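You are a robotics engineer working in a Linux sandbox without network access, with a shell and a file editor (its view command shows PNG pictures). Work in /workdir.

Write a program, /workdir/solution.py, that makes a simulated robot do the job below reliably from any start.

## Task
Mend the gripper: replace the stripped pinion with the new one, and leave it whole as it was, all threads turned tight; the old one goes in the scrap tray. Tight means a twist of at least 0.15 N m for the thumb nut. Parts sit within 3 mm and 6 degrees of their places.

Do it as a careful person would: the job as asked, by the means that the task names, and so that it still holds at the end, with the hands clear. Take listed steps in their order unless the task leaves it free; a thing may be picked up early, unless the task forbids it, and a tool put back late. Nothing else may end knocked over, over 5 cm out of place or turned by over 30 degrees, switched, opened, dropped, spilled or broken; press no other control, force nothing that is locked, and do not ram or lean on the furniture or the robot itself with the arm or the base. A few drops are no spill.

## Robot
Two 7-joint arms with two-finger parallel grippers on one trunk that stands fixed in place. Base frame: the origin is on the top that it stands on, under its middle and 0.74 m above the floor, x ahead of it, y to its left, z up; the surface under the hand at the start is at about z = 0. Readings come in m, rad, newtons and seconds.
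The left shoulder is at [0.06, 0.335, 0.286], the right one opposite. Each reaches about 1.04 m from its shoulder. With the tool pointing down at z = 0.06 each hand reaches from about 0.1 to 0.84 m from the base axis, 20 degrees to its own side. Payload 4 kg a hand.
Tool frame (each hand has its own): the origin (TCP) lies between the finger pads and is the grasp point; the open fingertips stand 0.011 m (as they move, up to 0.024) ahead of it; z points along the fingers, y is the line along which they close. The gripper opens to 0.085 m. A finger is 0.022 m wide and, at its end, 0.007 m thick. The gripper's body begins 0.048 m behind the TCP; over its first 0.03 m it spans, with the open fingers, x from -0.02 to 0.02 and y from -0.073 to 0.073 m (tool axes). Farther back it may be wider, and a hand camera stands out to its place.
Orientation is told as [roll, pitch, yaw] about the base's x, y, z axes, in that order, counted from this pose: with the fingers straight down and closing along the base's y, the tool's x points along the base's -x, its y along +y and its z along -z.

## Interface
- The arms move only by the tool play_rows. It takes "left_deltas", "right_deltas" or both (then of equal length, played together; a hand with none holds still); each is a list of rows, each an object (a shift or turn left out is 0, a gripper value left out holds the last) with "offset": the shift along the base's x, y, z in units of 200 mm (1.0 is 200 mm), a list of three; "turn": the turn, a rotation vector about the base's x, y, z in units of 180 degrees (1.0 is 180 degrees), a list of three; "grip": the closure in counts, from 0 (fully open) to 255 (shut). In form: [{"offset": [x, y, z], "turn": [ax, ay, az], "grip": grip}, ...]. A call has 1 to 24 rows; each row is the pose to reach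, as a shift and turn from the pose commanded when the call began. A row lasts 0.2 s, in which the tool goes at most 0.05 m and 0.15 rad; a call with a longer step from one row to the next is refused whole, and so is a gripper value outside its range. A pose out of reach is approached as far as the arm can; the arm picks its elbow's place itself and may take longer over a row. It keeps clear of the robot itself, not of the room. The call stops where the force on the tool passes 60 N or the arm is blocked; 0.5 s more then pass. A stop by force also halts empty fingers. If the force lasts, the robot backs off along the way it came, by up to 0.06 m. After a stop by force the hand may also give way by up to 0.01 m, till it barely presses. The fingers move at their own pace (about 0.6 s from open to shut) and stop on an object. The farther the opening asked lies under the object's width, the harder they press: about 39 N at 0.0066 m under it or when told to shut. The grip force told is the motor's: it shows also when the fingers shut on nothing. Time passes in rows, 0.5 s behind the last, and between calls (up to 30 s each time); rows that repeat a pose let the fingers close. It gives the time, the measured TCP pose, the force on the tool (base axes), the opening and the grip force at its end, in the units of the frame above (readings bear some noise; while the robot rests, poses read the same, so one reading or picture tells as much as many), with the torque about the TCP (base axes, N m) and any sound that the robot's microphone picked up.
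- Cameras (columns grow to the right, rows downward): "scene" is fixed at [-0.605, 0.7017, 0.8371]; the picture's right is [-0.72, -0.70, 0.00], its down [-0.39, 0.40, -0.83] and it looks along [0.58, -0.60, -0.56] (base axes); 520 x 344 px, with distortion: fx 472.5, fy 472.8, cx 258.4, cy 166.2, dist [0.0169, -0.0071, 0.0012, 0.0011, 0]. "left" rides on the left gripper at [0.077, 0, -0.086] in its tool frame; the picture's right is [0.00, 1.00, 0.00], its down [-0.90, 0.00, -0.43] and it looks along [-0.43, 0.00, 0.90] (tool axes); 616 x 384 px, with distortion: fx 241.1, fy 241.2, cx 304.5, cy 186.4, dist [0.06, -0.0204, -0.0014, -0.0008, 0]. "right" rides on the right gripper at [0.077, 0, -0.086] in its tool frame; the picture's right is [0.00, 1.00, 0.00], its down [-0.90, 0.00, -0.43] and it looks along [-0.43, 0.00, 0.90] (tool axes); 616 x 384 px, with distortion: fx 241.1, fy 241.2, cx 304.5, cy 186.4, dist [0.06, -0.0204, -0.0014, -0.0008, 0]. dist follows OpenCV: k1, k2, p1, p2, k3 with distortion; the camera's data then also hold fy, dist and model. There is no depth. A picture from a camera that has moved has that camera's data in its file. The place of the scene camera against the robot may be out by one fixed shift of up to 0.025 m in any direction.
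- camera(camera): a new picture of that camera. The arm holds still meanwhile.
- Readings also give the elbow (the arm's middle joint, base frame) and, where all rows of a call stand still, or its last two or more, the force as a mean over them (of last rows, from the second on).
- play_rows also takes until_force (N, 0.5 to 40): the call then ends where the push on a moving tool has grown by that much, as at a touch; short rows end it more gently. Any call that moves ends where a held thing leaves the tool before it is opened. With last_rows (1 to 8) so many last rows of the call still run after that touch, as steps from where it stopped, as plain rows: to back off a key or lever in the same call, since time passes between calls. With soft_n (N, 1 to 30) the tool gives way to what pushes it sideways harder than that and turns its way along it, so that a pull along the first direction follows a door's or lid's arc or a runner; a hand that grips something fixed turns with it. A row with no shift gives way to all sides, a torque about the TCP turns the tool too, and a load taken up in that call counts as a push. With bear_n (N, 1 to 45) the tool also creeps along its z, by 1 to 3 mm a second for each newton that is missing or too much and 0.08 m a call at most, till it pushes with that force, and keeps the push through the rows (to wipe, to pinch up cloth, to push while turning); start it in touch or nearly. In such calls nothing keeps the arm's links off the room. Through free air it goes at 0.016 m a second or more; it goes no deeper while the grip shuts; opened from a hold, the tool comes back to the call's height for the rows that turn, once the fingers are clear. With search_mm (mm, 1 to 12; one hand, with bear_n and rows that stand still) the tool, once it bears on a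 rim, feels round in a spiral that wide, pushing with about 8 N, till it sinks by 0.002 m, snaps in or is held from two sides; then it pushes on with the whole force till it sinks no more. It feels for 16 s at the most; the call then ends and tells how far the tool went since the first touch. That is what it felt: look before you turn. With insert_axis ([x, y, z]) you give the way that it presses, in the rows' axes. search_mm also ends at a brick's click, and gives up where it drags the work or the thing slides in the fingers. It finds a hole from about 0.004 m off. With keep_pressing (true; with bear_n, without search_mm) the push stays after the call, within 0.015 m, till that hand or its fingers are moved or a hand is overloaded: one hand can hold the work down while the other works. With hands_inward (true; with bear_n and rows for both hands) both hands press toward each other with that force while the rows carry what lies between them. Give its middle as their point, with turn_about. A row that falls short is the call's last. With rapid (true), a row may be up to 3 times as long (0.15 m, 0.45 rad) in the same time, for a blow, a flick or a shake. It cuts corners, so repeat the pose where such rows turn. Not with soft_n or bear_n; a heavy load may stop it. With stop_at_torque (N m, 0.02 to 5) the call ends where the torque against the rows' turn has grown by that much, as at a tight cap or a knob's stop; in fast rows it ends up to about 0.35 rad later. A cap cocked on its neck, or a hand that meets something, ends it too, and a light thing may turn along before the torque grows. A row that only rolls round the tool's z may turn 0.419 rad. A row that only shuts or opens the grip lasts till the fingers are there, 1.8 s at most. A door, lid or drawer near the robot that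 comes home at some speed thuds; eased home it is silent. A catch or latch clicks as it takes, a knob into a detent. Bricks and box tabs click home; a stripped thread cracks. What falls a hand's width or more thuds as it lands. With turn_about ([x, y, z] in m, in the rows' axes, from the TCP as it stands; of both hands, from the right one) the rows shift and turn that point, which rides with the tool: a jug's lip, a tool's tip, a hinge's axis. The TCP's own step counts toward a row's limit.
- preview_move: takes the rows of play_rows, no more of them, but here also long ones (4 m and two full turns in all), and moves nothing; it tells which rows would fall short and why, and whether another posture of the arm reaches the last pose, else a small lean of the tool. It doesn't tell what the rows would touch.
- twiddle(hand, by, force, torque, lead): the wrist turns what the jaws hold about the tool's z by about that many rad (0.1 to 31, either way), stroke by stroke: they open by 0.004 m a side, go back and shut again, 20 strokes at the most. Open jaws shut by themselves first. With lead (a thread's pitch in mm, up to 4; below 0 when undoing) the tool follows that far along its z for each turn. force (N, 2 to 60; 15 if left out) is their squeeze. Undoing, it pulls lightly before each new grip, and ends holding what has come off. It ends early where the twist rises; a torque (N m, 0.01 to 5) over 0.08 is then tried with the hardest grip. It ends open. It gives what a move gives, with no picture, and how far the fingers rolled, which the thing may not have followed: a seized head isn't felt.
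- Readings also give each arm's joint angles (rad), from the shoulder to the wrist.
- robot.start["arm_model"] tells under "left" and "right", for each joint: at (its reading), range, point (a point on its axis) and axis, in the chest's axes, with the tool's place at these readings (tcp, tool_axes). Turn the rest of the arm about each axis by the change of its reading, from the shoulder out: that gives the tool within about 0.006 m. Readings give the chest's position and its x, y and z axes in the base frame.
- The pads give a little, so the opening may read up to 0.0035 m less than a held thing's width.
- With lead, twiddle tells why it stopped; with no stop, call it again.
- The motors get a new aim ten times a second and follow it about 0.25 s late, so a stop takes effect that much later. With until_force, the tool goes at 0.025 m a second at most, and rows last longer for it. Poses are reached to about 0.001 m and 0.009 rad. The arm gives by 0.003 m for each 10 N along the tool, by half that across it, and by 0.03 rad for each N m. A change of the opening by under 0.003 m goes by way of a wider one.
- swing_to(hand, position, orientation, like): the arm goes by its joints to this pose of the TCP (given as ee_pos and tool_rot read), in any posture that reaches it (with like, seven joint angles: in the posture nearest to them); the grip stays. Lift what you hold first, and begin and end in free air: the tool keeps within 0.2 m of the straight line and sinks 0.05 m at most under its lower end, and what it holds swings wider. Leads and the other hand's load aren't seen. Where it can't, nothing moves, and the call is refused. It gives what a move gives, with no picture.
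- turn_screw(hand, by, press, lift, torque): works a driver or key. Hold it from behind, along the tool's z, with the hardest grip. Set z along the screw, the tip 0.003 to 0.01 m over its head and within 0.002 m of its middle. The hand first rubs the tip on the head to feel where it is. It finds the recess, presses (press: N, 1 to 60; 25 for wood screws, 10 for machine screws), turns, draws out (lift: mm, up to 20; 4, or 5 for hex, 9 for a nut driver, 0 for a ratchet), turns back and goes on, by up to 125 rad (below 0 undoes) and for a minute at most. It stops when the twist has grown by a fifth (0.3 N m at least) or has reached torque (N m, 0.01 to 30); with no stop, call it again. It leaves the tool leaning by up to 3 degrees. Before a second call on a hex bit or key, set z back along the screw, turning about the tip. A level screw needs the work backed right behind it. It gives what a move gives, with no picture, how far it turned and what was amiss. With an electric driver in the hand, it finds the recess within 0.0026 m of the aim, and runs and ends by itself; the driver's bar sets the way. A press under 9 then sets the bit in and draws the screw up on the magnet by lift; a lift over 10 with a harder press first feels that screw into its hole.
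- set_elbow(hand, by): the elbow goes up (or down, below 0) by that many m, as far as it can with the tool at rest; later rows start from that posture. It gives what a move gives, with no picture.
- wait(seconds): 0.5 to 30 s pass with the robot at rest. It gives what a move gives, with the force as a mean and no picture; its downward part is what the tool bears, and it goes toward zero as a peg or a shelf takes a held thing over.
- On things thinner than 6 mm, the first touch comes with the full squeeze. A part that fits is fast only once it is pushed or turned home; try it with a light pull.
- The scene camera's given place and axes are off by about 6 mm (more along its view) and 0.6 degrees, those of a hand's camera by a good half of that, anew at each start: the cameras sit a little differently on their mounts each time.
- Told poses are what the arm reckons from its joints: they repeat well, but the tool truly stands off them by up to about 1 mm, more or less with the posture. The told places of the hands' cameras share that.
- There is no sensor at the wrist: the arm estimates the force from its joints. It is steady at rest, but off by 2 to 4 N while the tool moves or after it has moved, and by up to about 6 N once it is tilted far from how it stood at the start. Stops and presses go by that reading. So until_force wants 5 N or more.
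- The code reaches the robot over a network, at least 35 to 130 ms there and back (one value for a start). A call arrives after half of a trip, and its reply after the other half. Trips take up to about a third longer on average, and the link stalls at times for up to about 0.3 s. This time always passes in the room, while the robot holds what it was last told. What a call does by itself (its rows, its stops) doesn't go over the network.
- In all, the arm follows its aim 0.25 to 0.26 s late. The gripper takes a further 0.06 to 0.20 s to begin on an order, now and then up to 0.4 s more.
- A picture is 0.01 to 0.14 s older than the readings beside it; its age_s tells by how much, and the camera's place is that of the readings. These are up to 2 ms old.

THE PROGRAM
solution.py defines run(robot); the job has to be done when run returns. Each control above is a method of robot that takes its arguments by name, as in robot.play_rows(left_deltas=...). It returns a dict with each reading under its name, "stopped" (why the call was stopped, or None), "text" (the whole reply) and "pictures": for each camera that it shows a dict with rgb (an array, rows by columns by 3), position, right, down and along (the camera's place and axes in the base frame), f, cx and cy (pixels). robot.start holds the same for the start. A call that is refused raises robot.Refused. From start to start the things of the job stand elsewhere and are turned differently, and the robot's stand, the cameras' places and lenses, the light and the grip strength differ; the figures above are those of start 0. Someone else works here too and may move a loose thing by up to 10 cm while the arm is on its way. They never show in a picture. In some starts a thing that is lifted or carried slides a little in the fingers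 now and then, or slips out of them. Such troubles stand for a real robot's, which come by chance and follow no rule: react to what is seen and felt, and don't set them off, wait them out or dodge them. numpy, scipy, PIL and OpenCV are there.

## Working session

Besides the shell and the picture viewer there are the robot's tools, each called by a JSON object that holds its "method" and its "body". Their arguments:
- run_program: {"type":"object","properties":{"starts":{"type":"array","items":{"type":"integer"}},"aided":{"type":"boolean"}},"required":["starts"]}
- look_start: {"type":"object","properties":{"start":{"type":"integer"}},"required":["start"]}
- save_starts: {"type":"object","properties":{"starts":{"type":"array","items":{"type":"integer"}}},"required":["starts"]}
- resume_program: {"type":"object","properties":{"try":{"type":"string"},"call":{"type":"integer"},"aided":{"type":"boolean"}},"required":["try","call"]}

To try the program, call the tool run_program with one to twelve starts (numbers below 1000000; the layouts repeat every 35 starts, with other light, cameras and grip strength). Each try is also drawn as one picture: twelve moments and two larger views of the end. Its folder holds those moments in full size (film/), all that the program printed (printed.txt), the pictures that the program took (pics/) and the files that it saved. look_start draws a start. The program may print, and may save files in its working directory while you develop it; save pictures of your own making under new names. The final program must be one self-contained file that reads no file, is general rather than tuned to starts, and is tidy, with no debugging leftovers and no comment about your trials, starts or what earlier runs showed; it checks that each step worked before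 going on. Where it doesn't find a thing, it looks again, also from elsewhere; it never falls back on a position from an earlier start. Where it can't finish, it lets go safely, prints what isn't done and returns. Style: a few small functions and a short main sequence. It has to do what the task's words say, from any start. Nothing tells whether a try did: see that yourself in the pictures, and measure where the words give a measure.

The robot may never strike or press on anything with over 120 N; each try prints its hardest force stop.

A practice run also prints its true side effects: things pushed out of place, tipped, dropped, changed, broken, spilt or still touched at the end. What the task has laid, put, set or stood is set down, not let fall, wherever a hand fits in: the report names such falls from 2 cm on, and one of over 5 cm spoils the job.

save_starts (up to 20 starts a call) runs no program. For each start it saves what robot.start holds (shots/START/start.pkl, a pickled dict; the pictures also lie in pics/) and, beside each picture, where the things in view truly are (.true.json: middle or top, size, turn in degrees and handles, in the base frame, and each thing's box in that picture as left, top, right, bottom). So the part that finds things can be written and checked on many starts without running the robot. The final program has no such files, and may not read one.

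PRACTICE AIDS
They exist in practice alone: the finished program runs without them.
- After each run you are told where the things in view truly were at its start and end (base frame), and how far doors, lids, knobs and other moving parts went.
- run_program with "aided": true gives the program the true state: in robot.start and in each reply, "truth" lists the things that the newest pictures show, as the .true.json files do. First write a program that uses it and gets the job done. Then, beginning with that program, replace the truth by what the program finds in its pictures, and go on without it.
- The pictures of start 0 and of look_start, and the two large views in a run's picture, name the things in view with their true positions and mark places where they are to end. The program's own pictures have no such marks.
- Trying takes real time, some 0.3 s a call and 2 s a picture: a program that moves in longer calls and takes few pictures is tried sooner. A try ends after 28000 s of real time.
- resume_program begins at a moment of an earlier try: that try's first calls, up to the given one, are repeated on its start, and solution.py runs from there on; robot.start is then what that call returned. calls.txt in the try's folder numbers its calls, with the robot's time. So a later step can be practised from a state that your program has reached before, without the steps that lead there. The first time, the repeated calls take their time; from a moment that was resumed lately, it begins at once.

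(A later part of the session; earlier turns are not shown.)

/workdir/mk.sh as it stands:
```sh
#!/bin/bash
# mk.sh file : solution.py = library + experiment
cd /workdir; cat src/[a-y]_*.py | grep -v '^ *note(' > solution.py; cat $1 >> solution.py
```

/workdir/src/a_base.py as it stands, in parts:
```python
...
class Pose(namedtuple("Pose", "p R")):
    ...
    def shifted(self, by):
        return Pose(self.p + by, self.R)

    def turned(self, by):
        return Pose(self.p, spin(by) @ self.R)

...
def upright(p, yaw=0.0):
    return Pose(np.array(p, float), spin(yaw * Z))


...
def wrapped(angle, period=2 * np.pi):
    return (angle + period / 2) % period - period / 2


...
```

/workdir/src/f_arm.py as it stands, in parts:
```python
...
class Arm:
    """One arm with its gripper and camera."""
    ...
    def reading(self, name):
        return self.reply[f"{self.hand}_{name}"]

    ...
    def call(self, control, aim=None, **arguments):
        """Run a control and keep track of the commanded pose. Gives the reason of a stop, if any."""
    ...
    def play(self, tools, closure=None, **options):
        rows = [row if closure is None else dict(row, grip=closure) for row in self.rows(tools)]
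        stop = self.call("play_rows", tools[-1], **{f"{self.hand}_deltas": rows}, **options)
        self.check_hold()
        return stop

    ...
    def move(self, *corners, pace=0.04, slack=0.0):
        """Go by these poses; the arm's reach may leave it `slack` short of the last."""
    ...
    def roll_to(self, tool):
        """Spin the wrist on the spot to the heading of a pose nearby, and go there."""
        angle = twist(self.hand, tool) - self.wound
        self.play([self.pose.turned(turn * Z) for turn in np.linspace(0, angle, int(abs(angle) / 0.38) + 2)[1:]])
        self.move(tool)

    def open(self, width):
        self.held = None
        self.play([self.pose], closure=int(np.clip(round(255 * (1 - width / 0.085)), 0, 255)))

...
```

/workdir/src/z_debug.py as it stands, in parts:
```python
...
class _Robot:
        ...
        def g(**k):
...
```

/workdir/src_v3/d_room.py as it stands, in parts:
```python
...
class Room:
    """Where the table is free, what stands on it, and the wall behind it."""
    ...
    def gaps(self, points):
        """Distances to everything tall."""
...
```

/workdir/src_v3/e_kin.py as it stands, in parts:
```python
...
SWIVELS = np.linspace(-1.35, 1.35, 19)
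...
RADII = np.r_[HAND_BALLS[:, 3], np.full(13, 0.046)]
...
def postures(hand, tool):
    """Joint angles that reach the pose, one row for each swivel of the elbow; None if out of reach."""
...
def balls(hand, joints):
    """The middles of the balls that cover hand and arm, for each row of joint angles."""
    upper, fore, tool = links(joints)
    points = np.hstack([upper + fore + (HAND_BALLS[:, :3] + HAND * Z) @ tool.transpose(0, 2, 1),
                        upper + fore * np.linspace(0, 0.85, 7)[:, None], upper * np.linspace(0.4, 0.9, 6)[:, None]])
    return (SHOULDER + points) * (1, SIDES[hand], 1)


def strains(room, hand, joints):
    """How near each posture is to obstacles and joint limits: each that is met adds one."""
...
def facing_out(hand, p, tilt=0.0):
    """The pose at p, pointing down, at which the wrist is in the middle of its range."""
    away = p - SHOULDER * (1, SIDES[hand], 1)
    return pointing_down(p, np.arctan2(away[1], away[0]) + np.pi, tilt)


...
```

```bash
cd /workdir && cat > x3.py <<'E'

def run(robot):
    np.set_printoptions(precision=2, suppress=True, linewidth=200)
    room = Room(); room.leaflet = upright((0.459, 0.022, 0), np.radians(-141)); room.wall = (X, 2.0)
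    arm = Arm(robot, 'right', room)
    def state(tag):
        J = postures(arm.hand, arm.pose); q = arm.joints
        k = np.argmin(np.abs(wrapped(J - q))[:, :4].sum(1)); st = strains(room, arm.hand, J)
        pts = balls(arm.hand, q[None]); g = [round(float((gap - RADII).min()), 3) for gap in room.gaps(pts)]
        print(tag, 'q', q, 'elbow', arm.reading('elbow'), 'swivel', SWIVELS[k].round(2), 'best', SWIVELS[st.argmin()].round(2), 'strain', st[k].round(2), st.min().round(2), 'gaps', g[:4], [k for k in arm.reply if 'leant' in k])
    state('start')
    arm.open(0.036)
    arm.move(arm.pose.shifted(0.03 * Z)); state('up')
    arm.call('set_elbow', hand='right', by=0.1); state('elbow+0.1'); print(arm.reply['text'][:100], arm.reply['time'])
    tool = facing_out('right', arm.pose.p)
    for k in range(3):
        arm.roll_to(tool.turned(1.3 * Z)); state('a')
        arm.roll_to(tool.turned(-1.3 * Z)); state('b')
    arm.call('set_elbow', hand='right', by=0.4); state('elbow+0.4'); print(arm.reply['time'])
    for k in range(3):
        arm.roll_to(tool.turned(1.3 * Z)); state('a')
        arm.roll_to(tool.turned(-1.3 * Z)); state('b')
    for k in range(3):
        arm.play([arm.pose] * 20); state('still')
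E
./mk.sh x3.py
```

```text
(no output)
```

{"method": "resume_program", "body": {"try": "031_start25", "call": 509}}

```text
start 25: the program ran to its end; ended at 967 s after 31 calls; force stops 0; side effects: none; picture: runs/032_start25/film.png
truly, at the start (base frame, m): gripper body middle [0.175, 0.077, 0.025], turned -109.0 degrees; short rack finger middle [0.111, 0.078, 0.025], turned -109.0 degrees; long rack finger middle [0.142, 0.109, 0.025], turned -109.0 degrees; new pinion middle [-0.097, 0.12, 0.012], turned -90.0 degrees; window cover middle [0.169, 0.079, 0.036], turned -109.0 degrees; thumb nut middle [0.178, 0.104, 0.047], turned -109.0 degrees; thumb nut middle [0.16, 0.053, 0.047], turned -109.0 degrees; stripped pinion middle [0.169, 0.079, 0.032], turned -109.0 degrees; scrap tray top [0.39, 0.416, 0.004], turned -159.0 degrees; leaflet middle [0.459, 0.022, 0.133], turned -141.0 degrees; scrap tray middle [0.39, 0.416, 0.015], turned -159.0 degrees
truly, at the end (base frame, m): gripper body middle [0.175, 0.073, 0.025], turned -112.0 degrees; short rack finger middle [0.112, 0.076, 0.025], turned -111.0 degrees; long rack finger middle [0.143, 0.104, 0.025], turned -111.0 degrees; new pinion middle [0.169, 0.075, 0.032], turned -84.0 degrees; window cover middle [0.169, 0.075, 0.036], turned -112.0 degrees; thumb nut middle [0.179, 0.1, 0.047], turned -165.0 degrees; thumb nut middle [0.159, 0.05, 0.048], turned -136.0 degrees; scrap tray top [0.39, 0.416, 0.004], turned -159.0 degrees; leaflet middle [0.459, 0.022, 0.133], turned -141.0 degrees; scrap tray middle [0.39, 0.416, 0.015], turned -159.0 degrees
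.539]
left_conta 910.9
a q [ 0.53  1.27 -1.65  1.96  1.26  1.52  0.13] elbow [0.4109, -0.1388, 0.418] swivel 1.2 best 0.0 strain 0.11 0.11 gaps [0.037, 0.064, 0.159, 0.064] []
b q [ 1.41  0.49  0.14  1.99 -0.11  0.67 -1.18] elbow [0.0961, -0.135, 0.657] swivel 0.0 best 0.0 strain 0.1 0.1 gaps [0.045, 0.057, 0.187, 0.103] []
a q [ 0.57  0.89 -1.23  1.96  0.98  1.06  0.37] elbow [0.336, -0.165, 0.5571] swivel 0.9 best 0.0 strain 0.12 0.11 gaps [0.043, 0.052, 0.163, 0.109] []
b q [ 1.82  0.57  0.72  2.   -0.53  0.77 -0.77] elbow [0.0091, -0.1058, 0.6381] swivel -0.45 best 0.0 strain 1.23 0.1 gaps [0.015, 0.054, 0.193, 0.101] []
a q [ 0.57  0.88 -1.22  1.96  0.98  1.07  0.37] elbow [0.3352, -0.164, 0.5578] swivel 0.9 best 0.0 strain 0.12 0.11 gaps [0.043, 0.052, 0.163, 0.109] []
b q [ 1.82  0.56  0.72  2.   -0.55  0.77 -0.75] elbow [0.011, -0.107, 0.6389] swivel -0.45 best 0.0 strain 1.21 0.1 gaps [0.016, 0.054, 0.193, 0.102] []
elbow+0.4 q [ 1.55  0.5   0.33  1.99 -0.25  0.69 -1.05] elbow [0.0691, -0.1261, 0.654] swivel -0.15 best 0.0 strain 0.1 0.1 gaps [0.044, 0.056, 0.189, 0.102] []
933.2
a q [ 0.6   0.82 -1.14  1.96  0.92  1.    0.44] elbow [0.317, -0.1659, 0.576] swivel 0.75 best 0.0 strain 0.12 0.11 gaps [0.044, 0.052, 0.163, 0.109] []
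b q [ 1.88  0.59  0.82  2.   -0.61  0.8  -0.69] elbow [-0.006, -0.1, 0.632] swivel -0.45 best 0.0 strain 1.22 0.1 gaps [0.007, 0.054, 0.194, 0.101] []
a q [ 0.6   0.83 -1.14  1.96  0.92  1.    0.43] elbow [0.3171, -0.1649, 0.5751] swivel 0.75 best 0.0 strain 0.12 0.11 gaps [0.043, 0.052, 0.163, 0.109] []
b q [ 1.89  0.59  0.82  2.   -0.61  0.8  -0.69] elbow [-0.0072, -0.1001, 0.6319] swivel -0.45 best 0.0 strain 1.23 0.1 gaps [0.005, 0.054, 0.193, 0.102] []
a q [ 0.6   0.82 -1.14  1.96  0.92  1.    0.43] elbow [0.3169, -0.166, 0.5759] swivel 0.75 best 0.0 strain 0.12 0.11 gaps [0.043, 0.052, 0.162, 0.11] []
b q [ 1.89  0.6   0.82  2.01 -0.62  0.8  -0.68] elbow [-0.0071, -0.099, 0.6308] swivel -0.45 best 0.0 strain 1.22 0.1 gaps [0.006, 0.053, 0.193, 0.101] []
still q [ 1.89  0.59  0.82  2.01 -0.62  0.8  -0.68] elbow [-0.0071, -0.099, 0.6308] swivel -0.45 best 0.0 strain 1.21 0.1 gaps [0.006, 0.054, 0.193, 0.101] []
still q [ 1.89  0.59  0.82  2.01 -0.62  0.8  -0.68] elbow [-0.0071, -0.1, 0.6309] swivel -0.45 best 0.0 strain 1.2 0.1 gaps [0.006, 0.054, 0.193, 0.101] []
still q [ 1.89  0.59  0.82  2.01 -0.62  0.8  -0.68] elbow [-0.0071, -0.1, 0.6309] swivel -0.45 best 0.0 strain 1.2 0.1 gaps [0.006, 0.054, 0.193, 0.101] []
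```

```bash
cd /workdir && ls && wc -l src/* && cat src/a_base.py src/b_shapes.py src/c_vision.py
```

```text
__pycache__
b.py
ba.py
build.sh
d.py
data.py
e1.py
e10.py
e11.py
e12.py
e13.py
e2.py
e3.py
e4.py
e5.py
e6.py
e7.py
e8.py
e9.py
kin.py
lg.sh
lib0.py
mk.sh
mont.py
pics
pre.py
r.py
runs
shots
sol_backup.py
solution.py
src
src_v1
src_v2
src_v3
start0
sv.py
t.py
tab.py
v.py
vis0.py
w.py
x1.py
x2.py
x3.py
   82 src/a_base.py
   94 src/b_shapes.py
  208 src/c_vision.py
  116 src/d_room.py
  153 src/e_kin.py
  229 src/f_arm.py
  139 src/g_plan.py
  232 src/h_bench.py
  265 src/i_job.py
   89 src/z_debug.py
 1607 total
"""Replace the stripped pinion of a small rack-and-pinion gripper with the new one.

Lengths are in metres and angles in radians, in the robot's base frame unless said otherwise.
"""
import copy
from collections import namedtuple
from contextlib import suppress
from itertools import chain, islice

import cv2
import numpy as np
from scipy.spatial.transform import Rotation

X, Y, Z = np.eye(3)
TOOL_DOWN = np.diag([-1.0, 1.0, -1.0])


class Setback(Exception):
    """A step did not work out."""


class Unreachable(Setback):
    """An arm found no way to a pose."""


class Pose(namedtuple("Pose", "p R")):
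    """A place p and the matrix R whose columns are the axes."""

    def __matmul__(self, other):
        return Pose(self.at(other.p), self.R @ other.R)

    def at(self, local):
        return self.p + np.asarray(local) @ self.R.T

    def inverse(self):
        return Pose(-self.p @ self.R, self.R.T)

    def shifted(self, by):
        return Pose(self.p + by, self.R)

    def turned(self, by):
        return Pose(self.p, spin(by) @ self.R)

    def nudged(self, step):
        return self.shifted(step[:3]).turned(step[3:])

    def towards(self, other, share):
        return self.nudged(share * self.step_to(other))

    def step_to(self, other):
        return np.r_[other.p - self.p, Rotation.from_matrix(other.R @ self.R.T).as_rotvec()]

    @property
    def yaw(self):
        return np.arctan2(self.R[1, 0] - self.R[0, 1], self.R[0, 0] + self.R[1, 1])


def spin(vector):
    return Rotation.from_rotvec(vector).as_matrix()


def upright(p, yaw=0.0):
    return Pose(np.array(p, float), spin(yaw * Z))


def length(vectors):
    return np.linalg.norm(vectors, axis=-1)


def unit(vectors):
    return vectors / (length(vectors)[..., None] + 1e-12)


def wrapped(angle, period=2 * np.pi):
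    return (angle + period / 2) % period - period / 2


def fingertip(opening):
    """How far the fingertips stand ahead of the TCP."""
    return np.sqrt(0.0571 ** 2 - (opening / 2 - 0.0049) ** 2) - 0.0333


# ------------------------------------------------------------------ outlines of the things

# Points along an outline: on the upper and the lower rim of its wall, with the wall's normal.
Outline = namedtuple("Outline", "upper lower normal")


def joined(*outlines):
    return Outline(*map(np.concatenate, zip(*outlines)))


def wall(corners, low, high, gap=2.5):
    """The outline along corners (mm), which run anticlockwise round the material."""
    pieces = []
    for a, b in zip(corners, corners[1:]):
        a, b = np.r_[a, 0.0], np.r_[b, 0.0]
        count = max(1, round(length(b - a) / gap))
        points = a + (np.arange(count)[:, None] + 0.5) / count * (b - a)
        normals = np.tile(unit(np.cross(b - a, Z)), (count, 1))
        pieces.append(Outline((points + high * Z) / 1000, (points + low * Z) / 1000, normals))
    return joined(*pieces)


def box(x, y, low, high, gap=2.5):
    return wall([(-x, -y), (x, -y), (x, y), (-x, y), (-x, -y)], low, high, gap)


def ring(radius, low, high, count=36):
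    """The outline of a cylinder (mm); that of a hole if the radius is negative."""
    angles = np.arange(count) * 2 * np.pi / count
    normals = np.c_[np.cos(angles), np.sin(angles), np.zeros(count)]
    return Outline((radius * normals + high * Z) / 1000, (radius * normals + low * Z) / 1000, normals)


def teeth():
    flanks = []
    for k in range(12):
        corners = np.array([(13.5, -2.0), (17.3, -0.7), (17.3, 0.7), (13.5, 2.0)])
        flanks.append(wall(list(corners @ spin(k * np.pi / 6 * Z)[:2, :2].T), 10, 10, gap=2))
    return joined(*flanks)


def pads(opening):
    """The edges of the finger pads that the hand's camera sees against the background."""
    tip, near, far, pieces = fingertip(opening) + 0.0006, 0.0087, -0.0107, []
    for side in (-1, 1):
        inner, outer = side * opening / 2, side * (opening / 2 + 0.0082)
        for a, b, normal, count in (
                ((near, inner + side * 0.0025, tip), (near, outer - side * 0.001, tip), Z, 14),
                ((near - 0.004, inner, tip), (far + 0.004, inner, tip), -side * Y, 14),
                ((far, inner, tip - 0.004), (far, inner, tip - 0.033), -side * Y, 24),
                ((near, outer, tip - 0.001), (near, outer, tip - 0.006), side * Y, 8)):
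            points = np.linspace(a, b, count)
            pieces.append(Outline(points, points, np.tile(normal, (count, 1))))
    return joined(*pieces)


# The gripper's frame lies on the table under the axle; its racks slide along x and point to -y.
BODY = joined(wall([(-70.2, 25), (-70.2, -50.15), (-58, -50.15)], 0, 20),
              wall([(58, -50.15), (70.2, -50.15), (70.2, 25)], 0, 20),
              wall([(70.2, 26), (70.2, 34.25), (28, 34.25)], 0, 31.3),
              wall([(-28, 34.25), (-70.2, 34.25), (-70.2, 26)], 0, 31.3))
LONG_RACK = wall([(-55, 25), (-55, -48), (-27, -48), (-27, -97), (-17, -97), (-17, -38), (-44.5, -38),
                  (-44.5, 18)], 20, 30, gap=4)
SHORT_RACK = wall([(44.5, -26), (44.5, -38), (17, -38), (17, -97), (27, -97), (27, -48), (55, -48),
                   (55, -18)], 20, 30, gap=4)
TRAY_FLOOR = 0.004

# A part is gripped across `width`, with the fingertips `tips` over its underside and opened to
# `opening` beforehand; it fits in a box of half-lengths size[0], size[1] and of height size[2].
Grip = namedtuple("Grip", "width tips opening size")
# A thing shows as a patch of `colour` of radius `patch` about its point `heart`, lies within
# `radius`, looks the same after a turn by `period`, and has a rough and a fine set of outlines.
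# A part also has a grip and a seat in the gripper.
Thing = namedtuple("Thing", "name colour heart patch radius period rough fine grip seat", defaults=(None, None))
GRIPPER = Thing("gripper", "red", (0, -0.035, 0.03), 0.06, 0.1, 2 * np.pi,
                [("red", joined(LONG_RACK, SHORT_RACK)), ("pale", BODY)], [("neutral", BODY)])
TRAY = Thing("scrap tray", "yellow", (0, 0, 0.015), 0.045, 0.085, np.pi,
             [("yellow", box(64, 49, 0, 30, gap=6))], [("yellow", box(64, 49, 0, 30, gap=6))])
COVER = Thing("cover", "teal", (0, 0, 0.009), 0.022, 0.05, np.pi,
              [("teal", box(43, 23, 0, 9))], [("teal", box(43, 23, 0, 9, gap=1.5))],
              Grip(0.0456, 0.0022, 0.062, (0.043, 0.023, 0.009)), (0, 0, 0.031))
NUTS = [Thing(name, "dark", (0, 0, 0.008), 0.011, 0.017, 0.0, [("dark", ring(12, 0, 14))],
              [("dim", ring(11.7, 14, 14)), ("lit", ring(-2.4, 14, 14, 24))],
              Grip(0.0238, 0.006, 0.042, (0.012, 0.012, 0.014)), (x, 0, 0.04))
        for name, x in (("first thumb nut", -0.027), ("second thumb nut", 0.027))]
OLD_PINION, NEW_PINION = (
    Thing(name, colour, (0, 0, 0.012), 0.014, 0.022, period, [(colour, ring(15, 2, 14))],
          [("pale", rim), ("lit", ring(-2.9, 24, 24))],
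          Grip(0.0181, 0.012, 0.04, (0.0175, 0.0175, 0.024)), (0, 0, 0.02))
    for name, colour, period, rim in (("old pinion", "tan", 0.0, ring(8.9, 24, 24)),
                                      ("new pinion", "pale", np.pi / 6, teeth())))
PARTS = {part.name: part for part in (COVER, *NUTS, OLD_PINION, NEW_PINION)}


# ------------------------------------------------------------------ pictures

# Colours once a picture is balanced on the table's blue, and the mixes of red, green and blue
# in which each kind of thing stands out from what lies round it.
COLOURS = {"table": (0.42, 0.655, 0.945), "pale": (1.0, 1.0, 1.0), "red": (0.95, 0.3, 0.23),
           "teal": (0.45, 0.66, 0.8), "yellow": (1.1, 0.88, 0.16), "tan": (0.75, 0.6, 0.33)}
MIXES = {"pale": (1.8, 0, -0.8), "red": (1.3, -1.3, 0), "teal": (0, 9.0, -6.24), "yellow": (0, 1, -1),
         "tan": (1.2, 0, -1.2), "dark": (-0.6, -0.6, -0.6)}
LOG_MIXES = {"dim": (0, 0, -0.6), "lit": (0.6, 0, 0), "neutral": (0.8, 0, -0.6)}
# The strength from which a patch of colour is worth a thought, and from which it is plainly a part.
FAINT, PLAIN = 0.08, {"pale": 0.78, "dark": 0.55, "teal": 0.55, "tan": 0.6}


class View:
    """A picture with its camera, whose pose may be in `doubt` by so many metres."""

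    def __init__(self, picture, doubt=0.0):
        axes = np.column_stack([picture[k] for k in ("right", "down", "along")])
        self.told = Pose(np.array(picture["position"], float), Rotation.from_matrix(axes).as_matrix())
        self.camera, self.doubt = self.told, doubt
        self.focal = np.array([picture["f"], picture["fy"]])
        self.centre = np.array([picture["cx"], picture["cy"]])
        self.dist = picture["dist"]
        rgb = np.asarray(picture["rgb"], np.float32)
        blue = rgb[(rgb[..., 2] > 1.5 * rgb[..., 0] + 10) & (rgb[..., 2] > 1.2 * rgb[..., 1])]
        table = np.median(blue, axis=0) if len(blue) > 1500 else np.array([77, 119, 168])
        self.rgb = (rgb * COLOURS["table"] / table).astype(np.float32)
        self.open = np.ones(rgb.shape[:2], np.float32)
        self.labels = self._labels()

    def _labels(self):
        rgb = cv2.GaussianBlur(self.rgb, (0, 0), 0.8)
        total = rgb.sum(2, keepdims=True) + 1e-3
        apart = [length(rgb / total - np.array(c) / sum(c)) for c in COLOURS.values()]
        return np.where(total[..., 0] < 0.7, len(COLOURS), np.argmin(apart, axis=0))

    def mask(self, colour):
        return (self.labels == [*COLOURS, "dark"].index(colour)).astype(np.float32)

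    def mix(self, colour):
        if colour in LOG_MIXES:
            return np.log(self.rgb + 0.04) @ np.float32(LOG_MIXES[colour])
        return self.rgb @ np.float32(MIXES[colour])

    def pixels(self, points):
        local = (points - self.camera.p) @ self.camera.R
        flat = np.clip(local[..., :2] / np.maximum(local[..., 2:], 1e-3), -1.6, 1.6)
        x, y = flat[..., 0], flat[..., 1]
        k1, k2, p1, p2, k3 = self.dist
        r = x * x + y * y
        scale = 1 + r * (k1 + r * (k2 + r * k3))
        bent = np.stack([x * scale + 2 * p1 * x * y + p2 * (r + 2 * x * x),
                         y * scale + 2 * p2 * x * y + p1 * (r + 2 * y * y)], -1)
        return self.centre + self.focal * bent

    def read(self, image, points):
        """The image's values where a two-dimensional array of points shows."""
        return cv2.remap(image, self.pixels(points).astype(np.float32), None, cv2.INTER_LINEAR)

    def hide(self, points):
        """Leave out the part of the picture that a convex body with these corners covers."""
        cv2.fillConvexPoly(self.open, cv2.convexHull(np.int32(self.pixels(points).round())), 0)

    def pixel_size(self, point):
        return length(point - self.camera.p) / self.focal[0]


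def silhouette(view, outline, pose):
    """Of each wall the rim that bounds the thing in this view."""
    facing = np.sum((pose.inverse().at(view.camera.p) - outline.upper) * outline.normal, axis=1) > 0
    return np.where(facing[:, None], outline.lower, outline.upper)


def edge_steps(view, image, outline, pose, reach):
    """A function that gives, for steps away from the pose, how the image drops across each edge."""
    points, normals = silhouette(view, outline, pose) @ pose.R.T, outline.normal @ pose.R.T
    shown = view.read(view.open, (pose.p + points)[None])[0] > 0.99
    points, normals = points[shown], normals[shown] * reach
    image = cv2.GaussianBlur(image, (0, 0), max(0.7, 0.5 * reach / view.pixel_size(pose.p)))

    def drops(steps):
        if len(points) == 0:
            return np.zeros((len(steps), 0))
        turns, places = spin(steps[:, 3:]).transpose(0, 2, 1), pose.p + steps[:, None, :3]
        inner, outer = (view.read(image, places + (points + side * normals) @ turns) for side in (-1, 1))
        return inner - outer
    return drops


def climb(score, spread, first=160, count=160, rounds=9):
    """The step of highest score, by drawing ever closer samples round the best ones."""
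    random = np.random.default_rng(0)
    tries = random.uniform(-1, 1, (first, len(spread))) * spread
    mean = tries[np.argmax(score(tries))]
    scatter = np.diag(spread) * (20 / first) ** (1 / np.count_nonzero(spread))
    for _ in range(rounds):
        tries = mean + random.standard_normal((count, len(scatter))) @ scatter
        best = tries[np.argsort(-score(tries))[:count // 8]]
        mean, scatter = best.mean(0), (best - mean) / np.sqrt(len(best))
    return mean


def fit(view, outlines, pose, spread, reaches=(2.5, 1.4, 0.8)):
    """Pull coloured outlines onto the picture's edges.

    `spread` bounds the shifts and turns to try, and `reaches` are in pixels. Gives the pose and
    the share of the outlines that found an edge.
    """
    spread, first = np.array(spread, float), 2500
    lever = np.mean(length(joined(*[outline for _, outline in outlines]).upper[:, :2]))
    for reach in np.array(reaches) * view.pixel_size(pose.p):
        edges = [edge_steps(view, view.mix(colour), outline, pose, reach) for colour, outline in outlines]

        def drops(steps):
            return np.hstack([edge(steps) for edge in edges])
        step = climb(lambda steps: drops(steps).sum(1), spread, first)
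        pose = pose.nudged(step)
        spread, first = np.minimum(spread, reach / np.repeat([1, lever], 3)), 160
    found = drops(step[None])[0] > 0.12
    return pose, found.sum() / max(len(found), 0.3 * sum(len(o.upper) for _, o in outlines))


def on_table(shift, turn):
    """The spread of poses of a thing that stands on the table."""
    return (shift, shift, 0, 0, 0, turn)


CELL = 0.004
GROUND = np.dstack([*np.meshgrid(np.arange(-0.5, 0.9, CELL), np.arange(-0.9, 0.9, CELL)), np.zeros((450, 350))])


def from_above(view, colour, height=0.0):
    """Where a level plane shows the colour, cell by cell."""
    return view.read(view.mask(colour) * view.open, GROUND + height * Z)


def average(image, inner, outer):
    """The mean of a map over a ring round each cell."""
    span = np.arange(-int(outer / CELL), int(outer / CELL) + 1) * CELL
    away = np.hypot(*np.meshgrid(span, span))
    kernel = ((away >= inner) & (away <= outer)).astype(np.float32)
    return cv2.filter2D(image, -1, kernel / kernel.sum())


def patches(view, thing, allowed, least, most=3):
    """The places that look most like the thing, with their strength."""
    colour, table = (from_above(view, c, thing.heart[2]) for c in (thing.colour, "table"))
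    rim = thing.radius + 0.003, thing.radius + 0.015
    heat = (average(colour, 0, thing.patch) - average(colour, *rim)) * (0.2 + average(table, *rim)) * allowed
    for _ in range(most):
        place, strength = GROUND.reshape(-1, 3)[heat.argmax()], heat.max()
        if strength < least:
            return
        yield place, strength
        heat[length(GROUND - place) < thing.radius] = 0


def sightings(views, thing, allowed, least=FAINT):
    """Poses at which the pictures show the thing, the most convincing first."""
    found = []
    for view in views:
        for place, strength in patches(view, thing, allowed, least):
            turns = np.arange(0, thing.period, 0.8) if thing.period > 1 else [0.0]
            starts = [upright(place, yaw) @ upright((0, -thing.heart[1], 0)) for yaw in turns]
            spread = on_table(0.4 * thing.patch, 0.45 * (thing.period > 1))
            reach = max(1.5, 0.003 / view.pixel_size(place))
            pose, share = max((fit(view, thing.rough, start, spread, (reach,)) for start in starts),
                              key=lambda result: result[1])
            if share > 0.6:
                found.append((share * strength / (view.pixel_size(place) + view.doubt), pose))
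    support = [sum(w for w, other in found if length(other.p - pose.p) < 0.035) + weight for weight, pose in found]
    return [found[k][1] for k in np.argsort(support)[::-1]]


def lying_on(view, thing, height, allowed):
    """How a part lies on top of something about so high, told by its colour alone; None if it does not show."""
    view = copy.copy(view)
    view.camera, view.mix = view.camera.shifted(-height * Z), view.mask
    return next((pose.shifted(height * Z) for pose in sightings([view], thing, allowed)), None)


def top_shows(view, thing, pose):
    """How much of the top of a part at this pose has the part's colour in the picture."""
    points = pose.at(ring(360 * thing.grip.width, 0, 1000 * thing.grip.size[2]).upper)[None]
    shown = view.read(view.open, points)
    return np.sum(shown * view.read(view.mask(thing.colour), points)) / max(shown.sum(), 9)


def pin_down(view, thing, pose):
    """The exact pose of a thing that stands about there, or None if the picture does not show it."""
    turn = min(thing.period / 2, 0.1 if thing.period > 1 else 1)
    pose, share = fit(view, thing.fine, pose, on_table(0.005, turn))
    if share > 0.7 and (not thing.grip or top_shows(view, thing, pose) > 0.4):
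        return pose
    return None


def spot(view, thing, guess, allowed):
    """The thing's pose in a close picture, where it was thought to be or not far from there."""
    pose = pin_down(view, thing, guess)
    if pose is None:
        others = sightings([view], thing, allowed * (length(GROUND - guess.p) < 0.2))
        pose = next(filter(None, (pin_down(view, thing, other) for other in others)), None)
    if pose and thing.period:
        pose = upright(pose.p, guess.yaw + wrapped(pose.yaw - guess.yaw, thing.period))
    return pose
```

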